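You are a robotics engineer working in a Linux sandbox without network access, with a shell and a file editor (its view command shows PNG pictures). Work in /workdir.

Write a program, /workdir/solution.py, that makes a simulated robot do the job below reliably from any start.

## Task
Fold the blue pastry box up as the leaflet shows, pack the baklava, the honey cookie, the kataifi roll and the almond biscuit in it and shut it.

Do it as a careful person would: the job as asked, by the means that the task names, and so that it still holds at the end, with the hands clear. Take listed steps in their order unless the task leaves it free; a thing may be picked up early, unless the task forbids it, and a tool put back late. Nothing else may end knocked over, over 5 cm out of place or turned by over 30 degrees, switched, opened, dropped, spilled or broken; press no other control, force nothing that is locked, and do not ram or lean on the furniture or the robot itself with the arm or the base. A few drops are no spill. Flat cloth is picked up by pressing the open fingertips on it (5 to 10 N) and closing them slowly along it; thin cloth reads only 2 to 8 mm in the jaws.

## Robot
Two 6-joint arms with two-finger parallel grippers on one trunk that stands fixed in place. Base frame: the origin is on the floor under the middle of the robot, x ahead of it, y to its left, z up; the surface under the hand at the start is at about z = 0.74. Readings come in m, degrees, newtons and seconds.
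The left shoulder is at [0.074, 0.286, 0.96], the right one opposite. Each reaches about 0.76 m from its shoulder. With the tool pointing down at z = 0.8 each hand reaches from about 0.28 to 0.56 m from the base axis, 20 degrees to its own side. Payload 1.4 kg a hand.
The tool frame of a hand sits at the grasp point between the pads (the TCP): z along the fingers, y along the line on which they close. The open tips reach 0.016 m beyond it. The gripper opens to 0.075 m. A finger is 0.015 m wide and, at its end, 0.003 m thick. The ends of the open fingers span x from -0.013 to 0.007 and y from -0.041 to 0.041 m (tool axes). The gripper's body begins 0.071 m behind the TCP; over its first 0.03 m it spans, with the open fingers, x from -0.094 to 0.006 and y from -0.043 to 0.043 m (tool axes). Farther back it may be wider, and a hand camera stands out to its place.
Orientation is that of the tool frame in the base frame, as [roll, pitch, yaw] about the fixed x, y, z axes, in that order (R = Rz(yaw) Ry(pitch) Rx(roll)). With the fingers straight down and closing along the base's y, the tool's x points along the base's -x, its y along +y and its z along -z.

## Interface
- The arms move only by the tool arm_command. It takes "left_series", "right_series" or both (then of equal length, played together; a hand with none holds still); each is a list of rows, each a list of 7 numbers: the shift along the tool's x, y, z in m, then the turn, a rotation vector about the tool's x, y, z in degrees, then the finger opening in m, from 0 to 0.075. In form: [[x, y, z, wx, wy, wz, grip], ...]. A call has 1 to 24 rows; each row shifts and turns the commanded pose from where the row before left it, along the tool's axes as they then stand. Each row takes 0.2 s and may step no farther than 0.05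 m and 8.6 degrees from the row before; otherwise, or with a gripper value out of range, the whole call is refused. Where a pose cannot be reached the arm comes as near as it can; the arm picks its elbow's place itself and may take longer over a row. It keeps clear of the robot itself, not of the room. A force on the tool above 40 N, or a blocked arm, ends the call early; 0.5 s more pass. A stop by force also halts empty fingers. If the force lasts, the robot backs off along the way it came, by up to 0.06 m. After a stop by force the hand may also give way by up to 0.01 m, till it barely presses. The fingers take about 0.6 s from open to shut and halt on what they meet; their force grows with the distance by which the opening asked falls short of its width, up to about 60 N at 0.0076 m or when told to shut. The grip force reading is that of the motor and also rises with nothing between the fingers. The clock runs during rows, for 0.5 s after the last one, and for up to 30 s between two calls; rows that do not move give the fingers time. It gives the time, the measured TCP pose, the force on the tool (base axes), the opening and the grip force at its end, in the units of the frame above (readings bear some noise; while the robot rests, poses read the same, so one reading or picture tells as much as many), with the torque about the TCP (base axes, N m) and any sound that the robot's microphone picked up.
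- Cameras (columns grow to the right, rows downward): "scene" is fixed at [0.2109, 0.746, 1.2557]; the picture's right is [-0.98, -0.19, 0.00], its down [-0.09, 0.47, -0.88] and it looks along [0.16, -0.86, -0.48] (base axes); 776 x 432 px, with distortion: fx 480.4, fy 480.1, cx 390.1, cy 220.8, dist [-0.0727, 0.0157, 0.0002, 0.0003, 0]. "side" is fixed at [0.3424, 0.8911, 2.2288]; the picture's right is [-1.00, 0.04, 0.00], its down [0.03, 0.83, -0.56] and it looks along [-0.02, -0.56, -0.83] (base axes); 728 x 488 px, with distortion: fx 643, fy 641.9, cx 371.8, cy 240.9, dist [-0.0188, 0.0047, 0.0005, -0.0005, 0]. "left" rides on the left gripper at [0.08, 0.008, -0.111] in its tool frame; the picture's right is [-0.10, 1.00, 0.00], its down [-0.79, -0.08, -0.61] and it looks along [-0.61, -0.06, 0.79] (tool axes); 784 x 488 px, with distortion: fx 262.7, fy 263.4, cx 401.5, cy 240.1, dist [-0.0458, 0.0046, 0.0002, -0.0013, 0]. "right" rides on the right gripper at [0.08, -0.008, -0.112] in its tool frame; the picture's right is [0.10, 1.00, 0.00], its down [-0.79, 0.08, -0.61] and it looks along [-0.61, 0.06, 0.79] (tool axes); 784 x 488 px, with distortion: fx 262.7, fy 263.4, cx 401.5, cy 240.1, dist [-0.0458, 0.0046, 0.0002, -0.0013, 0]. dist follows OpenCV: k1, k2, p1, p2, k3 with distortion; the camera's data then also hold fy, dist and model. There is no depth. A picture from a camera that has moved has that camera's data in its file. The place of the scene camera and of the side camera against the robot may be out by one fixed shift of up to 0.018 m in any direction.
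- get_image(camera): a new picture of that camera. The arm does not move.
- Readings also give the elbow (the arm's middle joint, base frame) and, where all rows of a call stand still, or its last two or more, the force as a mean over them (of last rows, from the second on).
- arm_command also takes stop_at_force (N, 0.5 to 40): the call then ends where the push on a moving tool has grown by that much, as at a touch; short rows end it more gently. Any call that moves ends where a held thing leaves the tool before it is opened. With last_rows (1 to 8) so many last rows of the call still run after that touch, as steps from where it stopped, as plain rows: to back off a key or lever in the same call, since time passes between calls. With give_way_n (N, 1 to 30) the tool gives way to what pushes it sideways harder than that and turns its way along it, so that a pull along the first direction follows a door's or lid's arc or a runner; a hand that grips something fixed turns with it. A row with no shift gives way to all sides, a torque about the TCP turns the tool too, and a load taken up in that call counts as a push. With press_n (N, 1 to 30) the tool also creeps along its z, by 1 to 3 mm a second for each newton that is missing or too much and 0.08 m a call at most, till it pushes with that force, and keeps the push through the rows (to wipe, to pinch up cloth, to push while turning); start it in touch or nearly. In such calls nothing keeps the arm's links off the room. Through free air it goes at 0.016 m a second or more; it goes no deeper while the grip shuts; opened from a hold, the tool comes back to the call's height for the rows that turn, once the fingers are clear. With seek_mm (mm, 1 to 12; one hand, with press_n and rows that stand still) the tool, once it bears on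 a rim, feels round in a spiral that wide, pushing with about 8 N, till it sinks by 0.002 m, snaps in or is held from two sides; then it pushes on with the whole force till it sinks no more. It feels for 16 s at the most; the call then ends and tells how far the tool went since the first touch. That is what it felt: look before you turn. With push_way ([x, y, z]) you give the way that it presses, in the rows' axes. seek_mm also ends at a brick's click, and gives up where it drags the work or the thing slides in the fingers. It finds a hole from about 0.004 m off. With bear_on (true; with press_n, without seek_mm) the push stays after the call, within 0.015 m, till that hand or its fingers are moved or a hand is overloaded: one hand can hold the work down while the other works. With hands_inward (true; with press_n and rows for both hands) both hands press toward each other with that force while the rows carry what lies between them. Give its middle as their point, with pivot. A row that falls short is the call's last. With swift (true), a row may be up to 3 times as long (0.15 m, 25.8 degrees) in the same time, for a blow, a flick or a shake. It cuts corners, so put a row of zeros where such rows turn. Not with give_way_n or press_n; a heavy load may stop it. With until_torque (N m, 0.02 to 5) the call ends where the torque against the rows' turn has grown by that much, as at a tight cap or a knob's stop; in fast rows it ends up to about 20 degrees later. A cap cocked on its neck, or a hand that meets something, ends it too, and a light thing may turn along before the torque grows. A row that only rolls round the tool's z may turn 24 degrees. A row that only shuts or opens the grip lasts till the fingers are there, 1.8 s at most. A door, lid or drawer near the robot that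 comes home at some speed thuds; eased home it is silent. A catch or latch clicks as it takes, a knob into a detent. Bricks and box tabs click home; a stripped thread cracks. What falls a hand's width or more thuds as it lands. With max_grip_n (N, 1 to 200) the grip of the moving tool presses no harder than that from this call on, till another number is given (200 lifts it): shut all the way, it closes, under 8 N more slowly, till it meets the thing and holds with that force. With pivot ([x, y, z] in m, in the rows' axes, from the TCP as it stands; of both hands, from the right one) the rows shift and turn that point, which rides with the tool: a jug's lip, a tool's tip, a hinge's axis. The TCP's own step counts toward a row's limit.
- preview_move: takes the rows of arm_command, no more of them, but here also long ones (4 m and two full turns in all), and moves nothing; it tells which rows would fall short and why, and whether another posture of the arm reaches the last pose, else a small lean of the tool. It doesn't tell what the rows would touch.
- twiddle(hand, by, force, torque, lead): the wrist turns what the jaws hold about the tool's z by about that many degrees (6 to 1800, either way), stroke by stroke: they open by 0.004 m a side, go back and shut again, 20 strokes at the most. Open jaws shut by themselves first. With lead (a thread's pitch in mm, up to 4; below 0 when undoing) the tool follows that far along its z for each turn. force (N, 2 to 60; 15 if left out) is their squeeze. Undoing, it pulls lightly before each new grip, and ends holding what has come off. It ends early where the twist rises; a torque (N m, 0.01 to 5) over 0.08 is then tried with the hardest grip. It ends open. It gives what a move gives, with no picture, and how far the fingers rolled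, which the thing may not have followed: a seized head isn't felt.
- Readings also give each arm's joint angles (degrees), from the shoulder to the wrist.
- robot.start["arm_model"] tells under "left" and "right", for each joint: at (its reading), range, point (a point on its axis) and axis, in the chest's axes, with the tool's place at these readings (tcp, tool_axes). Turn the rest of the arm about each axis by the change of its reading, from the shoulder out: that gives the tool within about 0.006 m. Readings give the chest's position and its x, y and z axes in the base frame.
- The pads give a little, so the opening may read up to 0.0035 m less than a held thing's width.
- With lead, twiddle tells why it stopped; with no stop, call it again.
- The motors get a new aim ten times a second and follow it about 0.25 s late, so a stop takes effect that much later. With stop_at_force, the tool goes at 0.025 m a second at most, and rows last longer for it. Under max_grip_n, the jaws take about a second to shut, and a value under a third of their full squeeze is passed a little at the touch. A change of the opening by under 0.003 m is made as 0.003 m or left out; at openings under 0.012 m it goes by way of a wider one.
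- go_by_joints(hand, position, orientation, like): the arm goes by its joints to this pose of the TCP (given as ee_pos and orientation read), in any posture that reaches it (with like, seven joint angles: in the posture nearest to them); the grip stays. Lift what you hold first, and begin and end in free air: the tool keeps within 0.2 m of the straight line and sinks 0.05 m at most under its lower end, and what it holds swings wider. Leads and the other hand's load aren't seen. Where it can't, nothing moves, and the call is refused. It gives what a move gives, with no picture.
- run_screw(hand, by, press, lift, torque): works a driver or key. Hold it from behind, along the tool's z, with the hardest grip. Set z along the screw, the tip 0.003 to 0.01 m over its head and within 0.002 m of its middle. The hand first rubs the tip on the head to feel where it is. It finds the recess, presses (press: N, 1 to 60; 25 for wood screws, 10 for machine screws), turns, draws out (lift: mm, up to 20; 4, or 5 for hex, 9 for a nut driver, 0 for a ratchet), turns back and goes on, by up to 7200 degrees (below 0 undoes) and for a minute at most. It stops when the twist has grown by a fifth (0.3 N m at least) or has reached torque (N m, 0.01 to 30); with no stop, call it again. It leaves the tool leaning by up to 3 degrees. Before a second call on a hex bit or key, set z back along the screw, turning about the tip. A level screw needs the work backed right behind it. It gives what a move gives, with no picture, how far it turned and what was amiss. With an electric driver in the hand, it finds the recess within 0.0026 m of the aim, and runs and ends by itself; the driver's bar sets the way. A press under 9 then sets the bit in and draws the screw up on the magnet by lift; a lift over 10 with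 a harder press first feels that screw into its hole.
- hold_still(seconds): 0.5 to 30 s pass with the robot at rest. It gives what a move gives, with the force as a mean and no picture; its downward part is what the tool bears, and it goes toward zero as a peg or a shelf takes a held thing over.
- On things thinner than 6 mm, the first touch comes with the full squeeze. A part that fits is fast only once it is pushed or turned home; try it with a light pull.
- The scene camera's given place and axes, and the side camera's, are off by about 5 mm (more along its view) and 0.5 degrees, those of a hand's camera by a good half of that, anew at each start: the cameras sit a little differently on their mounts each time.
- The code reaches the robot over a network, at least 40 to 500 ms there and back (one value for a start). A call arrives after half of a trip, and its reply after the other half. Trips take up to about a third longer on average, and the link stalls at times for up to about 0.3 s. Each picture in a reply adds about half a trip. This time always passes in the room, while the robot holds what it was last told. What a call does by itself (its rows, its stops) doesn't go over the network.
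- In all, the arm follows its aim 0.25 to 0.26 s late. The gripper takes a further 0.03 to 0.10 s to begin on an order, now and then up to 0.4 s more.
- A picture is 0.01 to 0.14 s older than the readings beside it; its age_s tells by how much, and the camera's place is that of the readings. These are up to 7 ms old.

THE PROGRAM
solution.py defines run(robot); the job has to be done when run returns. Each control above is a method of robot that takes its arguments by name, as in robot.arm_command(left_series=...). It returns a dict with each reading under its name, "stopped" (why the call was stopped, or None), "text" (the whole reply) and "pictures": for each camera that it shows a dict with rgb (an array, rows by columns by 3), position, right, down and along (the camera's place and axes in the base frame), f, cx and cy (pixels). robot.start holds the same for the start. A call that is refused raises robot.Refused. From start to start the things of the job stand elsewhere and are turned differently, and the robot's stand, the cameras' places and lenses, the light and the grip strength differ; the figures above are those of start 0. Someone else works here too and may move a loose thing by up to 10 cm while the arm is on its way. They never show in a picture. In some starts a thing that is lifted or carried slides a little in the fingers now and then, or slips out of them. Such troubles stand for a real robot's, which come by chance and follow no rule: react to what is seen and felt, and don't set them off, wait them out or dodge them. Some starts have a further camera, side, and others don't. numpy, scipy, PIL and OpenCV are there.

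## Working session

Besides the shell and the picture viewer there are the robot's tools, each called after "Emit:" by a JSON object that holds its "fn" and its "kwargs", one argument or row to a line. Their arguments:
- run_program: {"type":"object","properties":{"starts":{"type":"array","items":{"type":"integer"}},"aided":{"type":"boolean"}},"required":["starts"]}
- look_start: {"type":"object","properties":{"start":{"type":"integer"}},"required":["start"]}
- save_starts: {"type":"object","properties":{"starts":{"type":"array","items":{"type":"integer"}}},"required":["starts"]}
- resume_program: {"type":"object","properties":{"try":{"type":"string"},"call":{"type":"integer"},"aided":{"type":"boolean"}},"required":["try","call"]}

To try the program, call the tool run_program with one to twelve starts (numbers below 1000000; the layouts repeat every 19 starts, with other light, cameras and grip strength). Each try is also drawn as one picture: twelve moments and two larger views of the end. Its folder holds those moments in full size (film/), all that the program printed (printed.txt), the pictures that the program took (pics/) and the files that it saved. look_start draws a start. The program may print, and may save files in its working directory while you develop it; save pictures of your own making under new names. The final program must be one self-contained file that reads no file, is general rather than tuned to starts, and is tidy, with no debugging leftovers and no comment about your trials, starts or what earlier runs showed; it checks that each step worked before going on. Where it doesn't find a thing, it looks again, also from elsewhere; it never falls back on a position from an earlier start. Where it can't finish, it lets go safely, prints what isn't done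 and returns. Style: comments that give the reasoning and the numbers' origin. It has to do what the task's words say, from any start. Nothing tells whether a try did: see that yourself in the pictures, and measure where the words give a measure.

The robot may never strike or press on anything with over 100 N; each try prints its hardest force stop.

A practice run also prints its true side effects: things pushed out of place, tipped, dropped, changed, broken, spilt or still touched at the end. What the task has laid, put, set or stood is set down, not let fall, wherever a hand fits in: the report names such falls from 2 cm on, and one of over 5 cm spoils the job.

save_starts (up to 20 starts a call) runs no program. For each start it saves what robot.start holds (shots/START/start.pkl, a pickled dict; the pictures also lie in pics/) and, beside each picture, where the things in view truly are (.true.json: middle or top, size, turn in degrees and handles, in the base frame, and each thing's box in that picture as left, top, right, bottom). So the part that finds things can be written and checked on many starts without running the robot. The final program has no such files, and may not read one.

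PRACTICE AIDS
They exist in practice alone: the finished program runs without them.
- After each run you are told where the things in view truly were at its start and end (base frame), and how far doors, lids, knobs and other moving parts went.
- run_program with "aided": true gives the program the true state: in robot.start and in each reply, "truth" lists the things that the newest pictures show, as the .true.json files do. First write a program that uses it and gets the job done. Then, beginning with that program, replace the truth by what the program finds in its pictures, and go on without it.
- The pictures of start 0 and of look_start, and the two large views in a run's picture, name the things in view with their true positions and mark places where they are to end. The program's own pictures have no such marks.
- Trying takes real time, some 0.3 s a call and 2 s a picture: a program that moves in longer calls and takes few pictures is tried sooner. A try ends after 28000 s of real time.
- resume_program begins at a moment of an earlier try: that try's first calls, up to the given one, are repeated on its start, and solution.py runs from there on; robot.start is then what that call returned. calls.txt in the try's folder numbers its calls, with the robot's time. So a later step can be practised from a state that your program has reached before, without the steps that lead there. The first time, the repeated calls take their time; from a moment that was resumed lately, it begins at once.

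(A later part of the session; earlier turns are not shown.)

```bash
cd /workdir/src; wc -l p[0-9]_*.py; cat p1_arms.py
```

```text
  360 p1_arms.py
  307 p2_carton.py
  163 p3_survey.py
  180 p4_bench.py
  387 p5_folds.py
   81 p6_pastries.py
  200 p7_pack.py
 1678 total
"""Fold the blue pastry box, pack the four pastries in it and shut it.

The arms are soft and their readings are degrees off, so the program first
calibrates both against the flat blank, whose outline is known. From then on
it keeps a jointed model of the carton, fits it to the hand cameras' pictures
after every fold, and repeats a fold that did not take.

Lengths are in m, forces in N and angles in degrees unless a name says rad.
Places on the carton are (u, v, z) from the middle of its floor: u to the right
end, v towards the lid, z up. Moves are written for the right hand and end;
the left hand's are their mirror image.
"""
import itertools
import re
from functools import partial

import cv2
import numpy as np
from scipy import ndimage
from scipy.spatial.distance import cdist
from scipy.spatial.transform import Rotation


class Trouble(Exception):
    """A step did not go as planned."""


# ---------------------------------------------------------------- geometry

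U, V, Z = np.eye(3)
DOWN = np.diag([-1.0, 1.0, -1.0])       # fingers down, closing along the base's y


def exp(vector):
    return cv2.Rodrigues(np.asarray(vector, float))[0]


def log(matrix):
    return Rotation.from_matrix(matrix).as_rotvec()


def rot(axis, degrees):
    return exp(np.radians(degrees) * axis)


def cos_sin(degrees):
    return np.cos(np.radians(degrees)), np.sin(np.radians(degrees))


def skew(a):
    return np.array([[0, -a[2], a[1]], [a[2], 0, -a[0]], [-a[1], a[0], 0]])


def wrap(degrees, period=360):
    return (degrees + period / 2) % period - period / 2


def steps(start, end, size):
    """Even steps of at most that size, without the start and with the end."""
    return np.linspace(start, end, max(1, int(abs(end - start) / size + 0.999)) + 1)[1:]


def tool(yaw=0, pitch=0, roll=0):
    """A hand's attitude in the base frame. At yaw 0 its camera is on the robot's
    side; pitch leans it towards its camera and roll towards one finger."""
    return rot(Z, yaw) @ rot(V, -pitch) @ rot(U, roll) @ DOWN


def lean(yaw=0, pitch=0, roll=0):
    """As tool(), in the carton's frame: yaw 0 closes along u, yaw 90 along v."""
    return rot(Z, 90) @ tool(yaw, pitch, roll)


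def face(yaw, roll, pitch):
    """As lean(), but the fingers' flat faces stay parallel to a level crease."""
    return lean(yaw, 0, roll) @ rot(V, -pitch)


# -------------------------------------------------------------------- arms

JOINTS = [0, 1, 3, 4, 5, 6]             # the readings' third joint never moves
LINK_WEIGHTS = 9.81 * np.array([1.24, 0.85, 0.46, 0.35, 0.55])

# How this type of arm gives way, from shoulder to wrist, measured against the
# hand cameras: the motors' stiffness (N m/rad), the bending behind the encoders
# (rad/N m), the gears' play (rad) and the lag by friction (rad).
STIFFNESS = np.array([80, 80, 80, 10, 10, 10.0])
BENDING = np.array([0, 0.002, 0.0015, 0.012, 0.013, 0.01])
PLAY = np.array([0.003, 0.0005, 0.0005, 0.001, 0.001, 0.001])
LAG = np.radians([0.22, 0.7, 0.45, 0.45, 0.38, 0.36])

# The expected size of what calibration finds: joint offsets, the shoulder's
# shift and turn, the camera's shift and turn, further bending, further play.
ARM_SPREAD = np.r_[0.03, 0.04, 0.04, 0.06, 0.05, 0.04, [0.012] * 6, [0.003] * 3,
                   [0.005] * 3, [0.001] * 3, [0.004] * 3, [0.002] * 6]

GIVE = 15                               # a hand's attitude may be out by this much at a joint limit
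PAD = (-0.002, 0, 0.007)                # the middle of the fingers' grip, tool axes


def reading_pose(reply, name):
    turn = Rotation.from_euler('xyz', reply[name + '_orientation'], degrees=True)
    return np.array(reply[name + '_ee_pos']), turn.as_matrix()


def camera_axes(picture):
    a, _, b = np.linalg.svd(np.array([picture[k] for k in ('right', 'down', 'along')]).T)
    return a @ b


class Arm:
    """One arm's kinematics, as read and as calibrated, and what it was last told."""

    def __init__(self, start, side):
        self.side, self.name = side, 'right' if side > 0 else 'left'
        model, chest = start['arm_model'][self.name], np.array(start['chest axes'])
        self.q0 = np.radians(model['at'])[JOINTS]
        self.limits = np.radians(model['range'])[JOINTS]
        self.points = np.array(model['point'])[JOINTS] @ chest + start['chest position']
        axes = np.array(model['axis'])[JOINTS] @ chest
        self.axes = axes / np.linalg.norm(axes, axis=1)[:, None]
        a, _, b = np.linalg.svd((np.array(model['tool_axes']) @ chest).T)
        self.tcp0 = np.array(model['tcp']) @ chest + start['chest position'], a @ b
        p, R = reading_pose(start, self.name)
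        picture = start['pictures'][self.name]
        self.mount = R.T @ (picture['position'] - p), R.T @ camera_axes(picture)
        self.errors = np.zeros(len(ARM_SPREAD))
        self.q, self.heading = None, np.zeros(6)
        self.read(start)
        self.restart(start)

    def chain(self, q):
        """The TCP's pose by the readings, and a point and axis of each joint."""
        R, t, points, axes = np.eye(3), np.zeros(3), [], []
        for point, axis, angle in zip(self.points, self.axes, q - self.q0):
            points.append(R @ point + t)
            axes.append(R @ axis)
            R = R @ exp(axis * angle)
            t = points[-1] - R @ point
        return R @ self.tcp0[0] + t, R @ self.tcp0[1], np.array(points), np.array(axes)

    def jacobian(self, q, at=None):
        p, _, points, axes = self.chain(q)
        return np.vstack([np.cross(axes, (p if at is None else at) - points).T, axes.T])

    def weight_torques(self, q):
        p, R, P, axes = self.chain(q)
        middles = np.vstack([(P[1:4] + P[2:5]) / 2, P[5], p + R @ [-0.04, 0, -0.1]])
        torques = np.zeros(6)
        for j in range(1, 6):
            moment = LINK_WEIGHTS[j - 1:] @ (middles[j - 1:] - P[j])
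            torques[j] = axes[j, 1] * moment[0] - axes[j, 0] * moment[1]
        return torques

    def true_pose(self, q, heading, exerted=0):
        """Where the TCP really is at these readings; heading tells on which side
        of its play each joint lies, exerted the torques with which they push."""
        e = self.errors
        bent = (BENDING + e[18:24]) * (self.weight_torques(q) - exerted) - (PLAY + e[24:]) * heading
        p, R = self.chain(q + e[:6] + bent)[:2]
        turn = exp(e[9:12])
        return self.points[0] + e[6:9] + turn @ (p - self.points[0]), turn @ R

    def camera(self, q, heading, exerted=0):
        p, R = self.true_pose(q, heading, exerted)
        return (p + R @ (self.mount[0] + self.errors[12:15]),
                R @ exp(self.errors[15:18]) @ self.mount[1])

    def camera_slopes(self, q, heading):
        """How the camera's pose changes with each of the calibrated errors."""
        t, R = self.camera(q, heading)[0], self.true_pose(q, heading)[1]
        J = self.jacobian(q + self.errors[:6], t)
        shoulder = np.eye(6)
        shoulder[:3, 3:] = -skew(t - self.points[0])
        return np.hstack([J, shoulder, np.kron(np.eye(2), R), J * self.weight_torques(q), -J * heading])

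    def within(self, q, degrees):
        return np.clip(q, self.limits[:, 0] + np.radians(degrees), self.limits[:, 1] - np.radians(degrees))

    def solve(self, way, q):
        """The readings near q that truly give this waypoint, and the degrees left to
        the nearest joint limit. At a limit the hand's attitude gives way, not its
        place, and the margin is minus the degrees by which it does."""
        weights = np.repeat([1, 0.02], 3)
        for _ in range(30):
            p, R = self.true_pose(q, self.heading)
            p = p + R @ way.offset()
            miss, J = np.r_[way.point - p, log(way.turn @ R.T)], self.jacobian(q, p) * weights[:, None]
            for _ in range(2):          # the second time without the joints that are at a limit
                step = np.linalg.solve(J.T @ J + 1e-5 * np.eye(6), J.T @ (weights * miss))
                J[:, abs(self.within(q + 1e-3 * step, 3) - q) < 1e-12] = 0
            q, last = self.within(q + step * 0.4 / max(0.4, abs(step).max()), 3), q
            if abs(q - last).max() < 5e-4:
                break
        room = min((q - self.limits[:, 0]).min(), (self.limits[:, 1] - q).min())
        return q, np.degrees(room - np.linalg.norm(miss[3:]) - 50 * np.linalg.norm(miss[:3])) - 3

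    def read(self, reply):
        """The angles come in tenths of a degree; the finer TCP reading refines them."""
        q = np.radians(reply[self.name + '_joint angles'])[JOINTS]
        J, miss = self.jacobian(q)[:3], reply[self.name + '_ee_pos'] - self.chain(q)[0]
        q = q + np.linalg.solve(J.T @ J + np.eye(6) / 36, J.T @ miss)
        if self.q is not None:
            self.heading = np.clip(self.heading + (q - self.q) / 0.004, -1, 1)
        self.q, self.width = q, reply[self.name + '_gripper_width']
        self.squeeze = reply[self.name + '_gripper_force']
        self.force = np.array(reply[self.name + '_contact_force'])

    def restart(self, reply):
        """Go on from the measured pose, as the robot itself does after a stop."""
        self.told, self.aim = reading_pose(reply, self.name), self.q
        self.lead = self.exerted = np.zeros(6)
        self.way = Way(self, *self.true_pose(self.q, self.heading),
                       np.clip(self.width, 0, 0.075), spot=(0, 0, 0))

    def order(self, way, q):
        """The pose to ask for: beyond the aim by the joints' lag, and by as much as
        the arm gives way under the force that it is to exert."""
        self.lead = np.clip(self.lead + 8 * (q - self.aim), -LAG, LAG)
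        self.aim, self.way = q, way
        self.exerted = self.jacobian(q).T @ np.r_[way.force, np.cross(way.turn @ way.offset(), way.force)]
        q = q + self.lead + self.exerted * (1 / STIFFNESS + BENDING)
        return self.chain(self.within(q, 1.3))[:2]      # the robot keeps 1 degree off its limits

    def miss(self):
        """From where the hand should be to where it is."""
        p, R = self.true_pose(self.q, self.heading)
        return p + R @ self.way.offset() - self.way.point


class Way:
    """A waypoint: a spot of the hand is at a point and pushes there with a force.

    The spot is on the inner face of finger -1 or +1, or midway between them (0);
    unless given, it is at the fingers' lowest corner. The way there takes at
    least so many rows."""

    def __init__(self, arm, point, turn, gap, finger=0, force=(0, 0, 0), spot=None, rows=1):
        self.arm, self.turn, self.gap, self.finger = arm, turn, gap, finger
        self.point, self.force = np.array(point, float), np.array(force, float)
        self.spot, self.rows = spot, rows

    def but(self, **changes):
        return Way(**{**vars(self), **changes})

    def offset(self):
        spot = self.spot
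        if spot is None:        # the tip is 9 mm wide, with corners of 2 mm radius
            down = -self.turn[2] * [1, 0, 1]
            down /= np.linalg.norm(down)
            spot = [0.0015 + np.clip(0.02 * down[0], -0.003, 0.003), 0, 0.014] + 0.002 * down
        return spot + self.finger * self.gap / 2 * V

    def tcp(self):
        return self.point - self.turn @ self.offset()

    def after(self, last):
        """The rows that lead here: at most 45 mm, 8 degrees and 4 N each."""
        start = last.tcp() + last.turn @ last.but(finger=self.finger, spot=self.spot).offset()
        turn, shift, push = log(self.turn @ last.turn.T), self.point - start, self.force - last.force
        sizes = [np.linalg.norm(a) / b for a, b in (
            (shift, 0.045), (self.tcp() - last.tcp(), 0.045), (turn, np.radians(8)), (push, 4))]
        count = max(self.rows, int(max(sizes) + 0.9999))
        return [self.but(point=start + shift * t, turn=exp(turn * t) @ last.turn, rows=1,
                         gap=last.gap + (self.gap - last.gap) * t, force=last.force + push * t)
                for t in np.arange(1, count + 1) / count]


def trace(arm, ways):
    """The rows through these waypoints with their joint angles, and the least margin."""
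    path, least = [(arm.way, arm.aim)], 180
    for way in ways:
        for row in way.after(path[-1][0]):
            q, margin = arm.solve(row, path[-1][1])
            path.append((row, q))
            least = min(least, margin)
            if least < -GIVE:
                break
    return path[1:], least


class Rig:
    """Moves both arms along waypoints and takes pictures."""

    def __init__(self, robot):
        self.robot, self.clicks, self.astray, self.carrying = robot, 0, False, False
        self.arms = {side: Arm(robot.start, side) for side in (1, -1)}

    def take(self, reply):
        self.reply = reply
        for arm in self.arms.values():
            arm.read(reply)
        self.clicks += ''.join(re.findall('heard:.*', reply['text'])).count('click')

    def wait(self, seconds):
        self.take(self.robot.hold_still(seconds=seconds))

    def move(self, *ways, **options):
        """Each hand goes through its own of these waypoints, both at the same time."""
        paths = {}
        for arm in self.arms.values():
            own = [way for way in ways if way.arm is arm]
            if own:
                paths[arm], margin = trace(arm, own)
                if margin < -GIVE:
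                    raise Trouble('the %s arm cannot reach' % arm.name)
        count, done = max(map(len, paths.values())), 0
        while done < count:
            done += self.play(paths, done, count, options)

    def play(self, paths, first, count, options):
        """Sends one call's worth of the paths and tells how many waypoints it did."""
        series, index = {arm: [] for arm in paths}, []
        for i in range(first, count):
            if len(index) > 18:         # leaves room to split the next row up
                break
            shifts = {}
            for arm, path in paths.items():
                (p0, R0), gap = arm.told, arm.way.gap
                p, R = arm.told = arm.order(*path[min(i, len(path) - 1)])
                shifts[arm] = R0.T @ (p - p0), log(R0.T @ R), gap
            parts = 1 + int(max(max(np.linalg.norm(shift) / 0.049, np.linalg.norm(turn) / np.radians(8.5))
                                for shift, turn, _ in shifts.values()))
            for j in range(parts):
                index.append(i)
                for arm, (shift, turn, gap) in shifts.items():
                    gap = np.clip(gap + (arm.way.gap - gap) * (j + 1) / parts, 0, 0.075)
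                    series[arm].append(np.r_[exp(-turn * j / parts) @ shift / parts,
                                             np.degrees(turn) / parts, gap].tolist())
        self.take(self.robot.arm_command(**{arm.name + '_series': rows for arm, rows in series.items()},
                                         **options))
        if self.reply['stopped']:
            return self.resume(paths, index) - first
        if 'out of reach' in self.reply['text']:
            self.astray = True
            for arm in self.arms.values():
                arm.restart(self.reply)
            raise Trouble('an arm fell short')
        return index[-1] + 1 - first

    def resume(self, paths, index):
        """After a stop both hands are slack. If it only came because a flap slid out
        of the fingers, both take up their aims again and the move goes on."""
        for arm in self.arms.values():
            paths.setdefault(arm, [(arm.way, arm.aim)])
            arm.restart(self.reply)
        row = re.search(r'stopped in row (\d+).*left the tool', self.reply['text'])
        if self.carrying or not row:
            raise Trouble('a move was stopped')
        return index[int(row.group(1)) - 1]

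    def regain(self):
        """Rows count from the robot's own aim, which is not known exactly once an arm
        has fallen short. A move by joints, in free air, sets it anew."""
        for arm in self.arms.values() if self.astray else ():
            p, R = arm.told
            self.take(self.robot.go_by_joints(
                hand=arm.name, position=p.tolist(), like=np.insert(np.degrees(arm.aim), 2, 0).tolist(),
                orientation=Rotation.from_matrix(R).as_euler('xyz', degrees=True).tolist()))
        self.astray = False
```

```bash
cd /workdir/src; cat p2_carton.py
```

```text
# ------------------------------------------------------------------ carton

HALF_CARD = 0.0008                      # the board is 1.6 mm thick


def end_panel(name, side):
    return '%s %s' % ('right' if side > 0 else 'left', name)


def list_panels():
    """For each panel its parent, a point and the direction of its crease, and its
    outline in the flat blank, as measured in rectified pictures of it."""
    def whole(half):
        return half + [(-u, v) for u, v in half[::-1]]

    panels = {
        'floor': (None, (0, 0.0535), -U, whole([(0.1005, -0.0535), (0.1005, 0.0535)])),
        'front': ('floor', (0, -0.0535), -U, whole([(0.0983, -0.0535), (0.0983, -0.1031)])),
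        'back': ('floor', (0, 0.0535), U, whole([(0.0983, 0.0535), (0.0983, 0.1034)])),
        'lid': ('back', (0, 0.1034), U, whole([(0.0925, 0.1034), (0.0925, 0.2079)])),
        'tuck': ('lid', (0, 0.2079), U, whole([(0.088, 0.2079), (0.0876, 0.2348), (0.082, 0.2458),
                                               (0.0709, 0.2522)]))}
    ear = [(0.0983, 0.0555), (0.1473, 0.058), (0.1473, 0.086), (0.1223, 0.1002), (0.0983, 0.1016)]
    ends = {
        'outer': ('floor', [(0.1005, -0.0535), (0.1508, -0.0535), (0.1508, 0.0535), (0.1005, 0.0535)]),
        'top': ('outer', [(0.1508, -0.052), (0.1556, -0.052), (0.1556, 0.052), (0.1508, 0.052)]),
        'inner': ('top', [(0.1556, -0.0513), (0.2041, -0.048), (0.2041, 0.048), (0.1556, 0.0513)]),
        'front ear': ('front', [(u, -v) for u, v in ear]),
        'back ear': ('back', ear),
        'wing': ('lid', [(0.0925, 0.1055), (0.1008, 0.1073), (0.1115, 0.1148), (0.1212, 0.1268),
                         (0.1339, 0.1509), (0.1337, 0.1888), (0.0925, 0.2034)])}
    for side in (1, -1):
        for name, (parent, outline) in ends.items():
            panels[end_panel(name, side)] = (parent if parent in panels else end_panel(parent, side),
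                                             (side * outline[0][0], 0), -side * V,
                                             [(side * u, v) for u, v in outline])
    return panels


PANELS = list_panels()
NAMES = list(PANELS)
OUTLINES = [np.c_[outline, np.zeros(len(outline))] for *_, outline in PANELS.values()]


def edge_samples():
    """Points every 5 mm along all panels' edges, the edges' directions and panels."""
    points, along, owner = [], [], []
    for i, outline in enumerate(OUTLINES):
        for a, b in zip(outline, np.roll(outline, -1, 0)):
            length = np.linalg.norm(b - a)
            count = int(length / 0.005)
            for t in (np.arange(count) + 0.5) / max(count, 1):
                points.append(a + (b - a) * t)
                along.append((b - a) / length)
                owner.append(i)
    return np.array(points), np.array(along), np.array(owner)


def carried_by():
    """Row i marks the creases that move panel i."""
    moved = np.eye(len(NAMES), dtype=bool)
    for i, (parent, *_) in enumerate(PANELS.values()):
        if parent:
            moved[i] |= moved[NAMES.index(parent)]
    return moved


EDGE_POINTS, EDGE_ALONG, EDGE_OWNER = edge_samples()
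CARRIED = carried_by()


class Carton:
    """The carton's place on the table and the angle of each crease. The floor's
    angle is how far the whole has tipped back over its rear edge."""

    def __init__(self, place, yaw, angles=None):
        self.place, self.yaw = np.array(place, float), yaw
        self.angles = dict(angles or dict.fromkeys(NAMES, 0.0))

    def copy(self):
        return Carton(self.place, self.yaw, self.angles)

    @property
    def axes(self):
        """Yaw 0 has the lid pointing away from the robot."""
        return rot(Z, self.yaw - 90)

    def frames(self):
        """The shift and turn that take each panel from the flat blank to its place."""
        frames = {None: (self.place + HALF_CARD * Z, self.axes)}
        for name, (parent, (u, v), axis, _) in PANELS.items():
            (p, R), hinge = frames[parent], np.array([u, v, 0])
            turned = R @ rot(axis, self.angles[name])
            frames[name] = p + (R - turned) @ hinge, turned
        return [frames[name] for name in NAMES]

    def corners(self):
        return [p + outline @ R.T for (p, R), outline in zip(self.frames(), OUTLINES)]

    def edges(self):
        """Points every 15 mm along the panels' edges, as (u, v, z)."""
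        shifts, turns = (np.array(part)[EDGE_OWNER] for part in zip(*self.frames()))
        return (shifts + np.einsum('nij,nj->ni', turns, EDGE_POINTS) - self.place)[::3] @ self.axes


# ---------------------------------------------------------------- pictures

# Sections of a finger: their z, their span in x and their thickness, in tool axes.
FINGER = [(0.016, (-0.003, 0.006), 0.003), (-0.01, (-0.013, 0.007), 0.009), (-0.05, (-0.045, 0.007), 0.03),
          (-0.07, (-0.06, 0.007), 0.022)]


class View:
    """A hand camera's picture, freed of distortion and sorted by colour."""

    def __init__(self, robot, arm):
        picture = robot.get_image(camera=arm.name)['pictures'][arm.name]
        self.arm, self.q, self.heading, self.exerted = arm, arm.q, arm.heading, arm.exerted
        self.width, self.slack = arm.width, 1 + np.linalg.norm(arm.way.force) / 6
        self.lens = np.array([[picture['f'], 0, picture['cx']], [0, picture['fy'], picture['cy']], [0, 0, 1]])
        self.rgb = cv2.undistort(picture['rgb'], self.lens, np.array(picture['dist'], float))
        self.locate()

    def locate(self):
        self.place, self.axes = self.arm.camera(self.q, self.heading, self.exerted)

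    def project(self, points):
        inside = (points - self.place) @ self.axes
        return inside[..., :2] / np.maximum(inside[..., 2:], 0.01) @ self.lens[:2, :2] + self.lens[:2, 2]

    def colours(self):
        """Per pixel: how blue it is (the card reads about +0.2, wood -0.25 and grey
        things -0.1), its brightness against the wood's, red less blue, red less green."""
        rgb = cv2.GaussianBlur(self.rgb.astype(np.float32), (0, 0), 0.7)
        total, warmth = rgb.sum(2), rgb[..., 0] - rgb[..., 2]
        blue = -warmth / (total + 30)
        wood = total[blue < -0.18]
        colours = np.dstack([blue, total / (np.median(wood) if wood.size > 1000 else 300), warmth, rgb[..., 0] - rgb[..., 1]])
        return colours * (self.own_hand() == 0)[..., None]

    def own_hand(self):
        """A mask of the gripper in its own picture, where it may shine like the wood."""
        parts = [[(x, y, z) for x in (-0.093, 0.008) for y in (-0.046, 0.046) for z in (-0.12, -0.062)]]
        for side in (1, -1):
            parts += [[(x, side * (self.width / 2 + y), z) for z, xs, thick in FINGER[i:i + 2] for x in xs for y in (0, thick)]
                      for i in range(len(FINGER) - 1)]
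        mask, (place, axes) = np.zeros(self.rgb.shape[:2], np.uint8), self.arm.mount
        for corners in parts:
            inside = (np.array(corners) - place) @ axes
            pixels = inside[:, :2] / inside[:, 2:] @ self.lens[:2, :2] + self.lens[:2, 2]
            cv2.fillConvexPoly(mask, cv2.convexHull(pixels.astype(np.int32)), 1)
        return mask


def is_card(colours):
    return colours[..., 0] > 0.03


def is_wood(colours):
    return colours[..., 0] < -0.18


def is_background(colours):
    """Wood, or anything light; the hands are dark grey and may hide the card."""
    return is_wood(colours) | ((colours[..., 0] < 0) & (colours[..., 1] > 0.6))


def sample(image, pixels):
    pixels = pixels.astype(np.float32)
    return cv2.remap(image, pixels[..., 0], pixels[..., 1], cv2.INTER_LINEAR)


def silhouette(carton, view, shrink=1):
    mask = np.zeros(view.rgb[::shrink, ::shrink].shape[:2], np.uint8)
    for corners in carton.corners():
        pixels = np.clip(view.project(corners) / shrink, -4000, 4000)
        cv2.fillConvexPoly(mask, np.round(pixels * 8).astype(np.int32), 1, shift=3)
    return mask


class Fit:
    """Fits the carton's outline to the border between blue and background.

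    The unknowns are the carton's x, y and yaw, its crease angles, and each
    camera's own error; each has a prior of the given spread."""

    def __init__(self, carton, views, shift, yaw, angles, camera=(0.0007, 0.15)):
        self.carton, self.views = carton.copy(), views
        self.colours = [view.colours() for view in views]
        self.evidence = [(is_card(c) * 1.0 - is_background(c))[::4, ::4] for c in self.colours]
        self.spread = np.r_[shift, shift, np.radians(yaw), np.radians([angles[n] for n in NAMES]),
                            np.kron([view.slack for view in views], np.repeat([camera[0], np.radians(camera[1])], 3))]
        self.moved = np.zeros(len(self.spread))

    def apply(self, step):
        self.moved = self.moved + step
        self.carton.place[:2] += step[:2]
        self.carton.yaw += np.degrees(step[2])
        for name, change in zip(NAMES, step[3:]):
            self.carton.angles[name] += np.degrees(change)
        for view, change in zip(self.views, step[len(NAMES) + 3:].reshape(-1, 6)):
            view.place, view.axes = view.place + change[:3], exp(change[3:]) @ view.axes

    def overlap(self):
        """Blue pixels less background pixels within the outline, at quarter size."""
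        return sum(float((silhouette(self.carton, view, 4) * evidence).sum())
                   for view, evidence in zip(self.views, self.evidence))

    def scan(self, unknown, changes):
        """Tries these changes of one unknown and keeps the one that overlaps best."""
        unit, scores = np.eye(len(self.spread))[unknown], []
        for change in changes:
            self.apply(unit * change)
            scores.append(self.overlap() - 8 * min(abs(self.moved[unknown] / self.spread[unknown]), 3))
            self.apply(-unit * change)
        self.apply(unit * changes[np.argmax(scores)])

    def narrow(self, shift, yaw, angle):
        """Centres the priors on what the scans found, with these spreads at most."""
        self.moved[:] = 0
        limits = np.r_[shift, shift, np.radians([yaw] + [angle] * len(NAMES))]
        self.spread[:len(limits)] = np.minimum(self.spread[:len(limits)], limits)

    def outline(self, index):
        """The outline's points in a view, their outward normals, and how far they
        move along these with each unknown."""
        view, frames = self.views[index], self.carton.frames()
        shifts, turns = (np.array(part)[EDGE_OWNER] for part in zip(*frames))
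        points = shifts + np.einsum('nij,nj->ni', turns, EDGE_POINTS)
        # Cut edges show the brown flutes, so the blue ends with the near face.
        normal = turns[:, :, 2]
        points += HALF_CARD * normal * np.sign(((view.place - points) * normal).sum(1))[:, None]
        pixels = view.project(points)
        along = view.project(points + 1e-3 * np.einsum('nij,nj->ni', turns, EDGE_ALONG)) - pixels
        out = along[:, ::-1] * [1, -1] / (np.linalg.norm(along, axis=1)[:, None] + 1e-9)
        mask = silhouette(self.carton, view).astype(np.float32)
        cover = sample(mask, pixels[:, None] + out[:, None] * np.array([[-7], [-3], [3], [7]]))
        out *= np.where(cover[:, 2] > cover[:, 1], -1, 1)[:, None]
        inside = (points - view.place) @ view.axes
        keep = ((abs(cover[:, 1] - cover[:, 2]) > 0.9) & (abs(cover[:, 0] - cover[:, 3]) > 0.9)
                & (inside[:, 2] > 0.03) & (abs(pixels / mask.shape[::-1] - 0.5) < 0.485).all(1))
        points, pixels, out, inside = points[keep], pixels[keep], out[keep], inside[keep]
        scaled = out @ view.lens[:2, :2] / inside[:, 2:]
        pull = np.c_[scaled, -(scaled * inside[:, :2]).sum(1) / inside[:, 2]] @ view.axes.T
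        slopes = np.zeros((len(points), len(self.spread)))
        slopes[:, :2] = pull[:, :2]
        slopes[:, 2] = np.cross(points - self.carton.place, pull)[:, 2]
        for i, ((p, R), (_, (u, v), axis, _)) in enumerate(zip(frames, PANELS.values())):
            moment = np.cross(points - p - R @ [u, v, 0], pull) @ (R @ axis)
            slopes[:, i + 3] = moment * CARRIED[EDGE_OWNER[keep], i]
        first = len(NAMES) + 3 + 6 * index
        slopes[:, first:first + 6] = -np.c_[pull, np.cross(points - view.place, pull)]
        return pixels, out, slopes

    def borders(self, index, pixels, out, reach):
        """How far out from each point the nearest true border lies (NaN if none)."""
        offsets = np.arange(-int(reach.max()) - 3, int(reach.max()) + 3.1, 0.5)
        line = sample(self.colours[index], pixels[:, None] + out[:, None] * offsets[:, None])
        distance = abs(offsets[6:-6]) / reach[:, None]
        rise = (line[:, 7:-5, 2] - line[:, 5:-7, 2]) * (1 - 0.4 * distance)
        rise *= is_card(line[:, :-12]) & is_background(line[:, 12:]) & (distance <= 1)
        best = rise.argmax(1)
        ramp = line[np.arange(len(best))[:, None], best[:, None] + np.arange(13), 2]
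        low, high = ramp[:, :2].mean(1)[:, None], ramp[:, -2:].mean(1)[:, None]
        found = offsets[best] - 0.25 + 0.5 * np.clip((high - ramp) / np.maximum(high - low, 1), 0, 1).sum(1)
        return np.where(rise.max(1) > 4, found, np.nan)

    def refine(self, shares=(1, 0.7, 0.45, 0.3, 0.15, 0.07, 0, 0)):
        """Each round searches a smaller share of the prior's range (3 to 45 pixels)."""
        prior = np.diag(self.spread ** -2.0)
        for share in shares:
            rows = [np.zeros((0, len(self.spread) + 2))]
            for index in range(len(self.views)):
                pixels, out, slopes = self.outline(index)
                if len(pixels):
                    reach = np.clip(2.5 * share * np.linalg.norm(slopes * self.spread, axis=1), 3, 45)
                    rows.append(np.c_[self.borders(index, pixels, out, reach), reach, slopes])
            rows = np.vstack(rows)
            rows = rows[np.isfinite(rows[:, 0])]
            found, scale, slopes = rows[:, 0], rows[:, 1] / 4, rows[:, 2:]
            step = np.zeros(len(self.spread))
            for _ in range(4):          # neighbours share their errors: count four as one
                weights = 0.25 / (scale ** 2 + (found - slopes @ step) ** 2)
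                self.information = slopes.T @ (slopes * weights[:, None])
                step = np.linalg.solve(self.information + prior, slopes.T @ (weights * found) - prior @ self.moved)
            self.apply(step)
        self.matches = int((abs(found - slopes @ step) < 1.2).sum())
        self.doubt = np.sqrt(np.diag(np.linalg.inv(self.information + prior)))
        return self

    def misfit(self):
        """The share of the outline's area that is plainly background, or that is
        blue just outside it. Pastries in the folded box and the lid's print do not count."""
        wrong = area = 0
        inside = np.array(list(itertools.product((-0.09, 0.09), (-0.05, 0.05), (0, 0.033))))
        exempt = [self.carton.place + inside @ self.carton.axes.T, self.carton.corners()[NAMES.index('lid')]]
        for view, evidence in zip(self.views, self.evidence):
            mask = silhouette(self.carton, view, 4)
            core, rim, ring = (f(mask, np.ones((n, n))) > 0 for f, n in
                               ((cv2.erode, 3), (cv2.dilate, 3), (cv2.dilate, 9)))
            area += (core & (evidence != 0)).sum()
            for corners in exempt[:int(self.carton.angles['tuck'] > 45) + int(self.carton.angles['lid'] > 20)]:
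                core &= cv2.fillConvexPoly(0 * mask, cv2.convexHull((view.project(corners) / 4).astype(np.int32)), 1) == 0
            wrong += (core & (evidence < 0)).sum() + (ring & ~rim & (evidence > 0)).sum()
        return (wrong + 1) / (area + 1)
```

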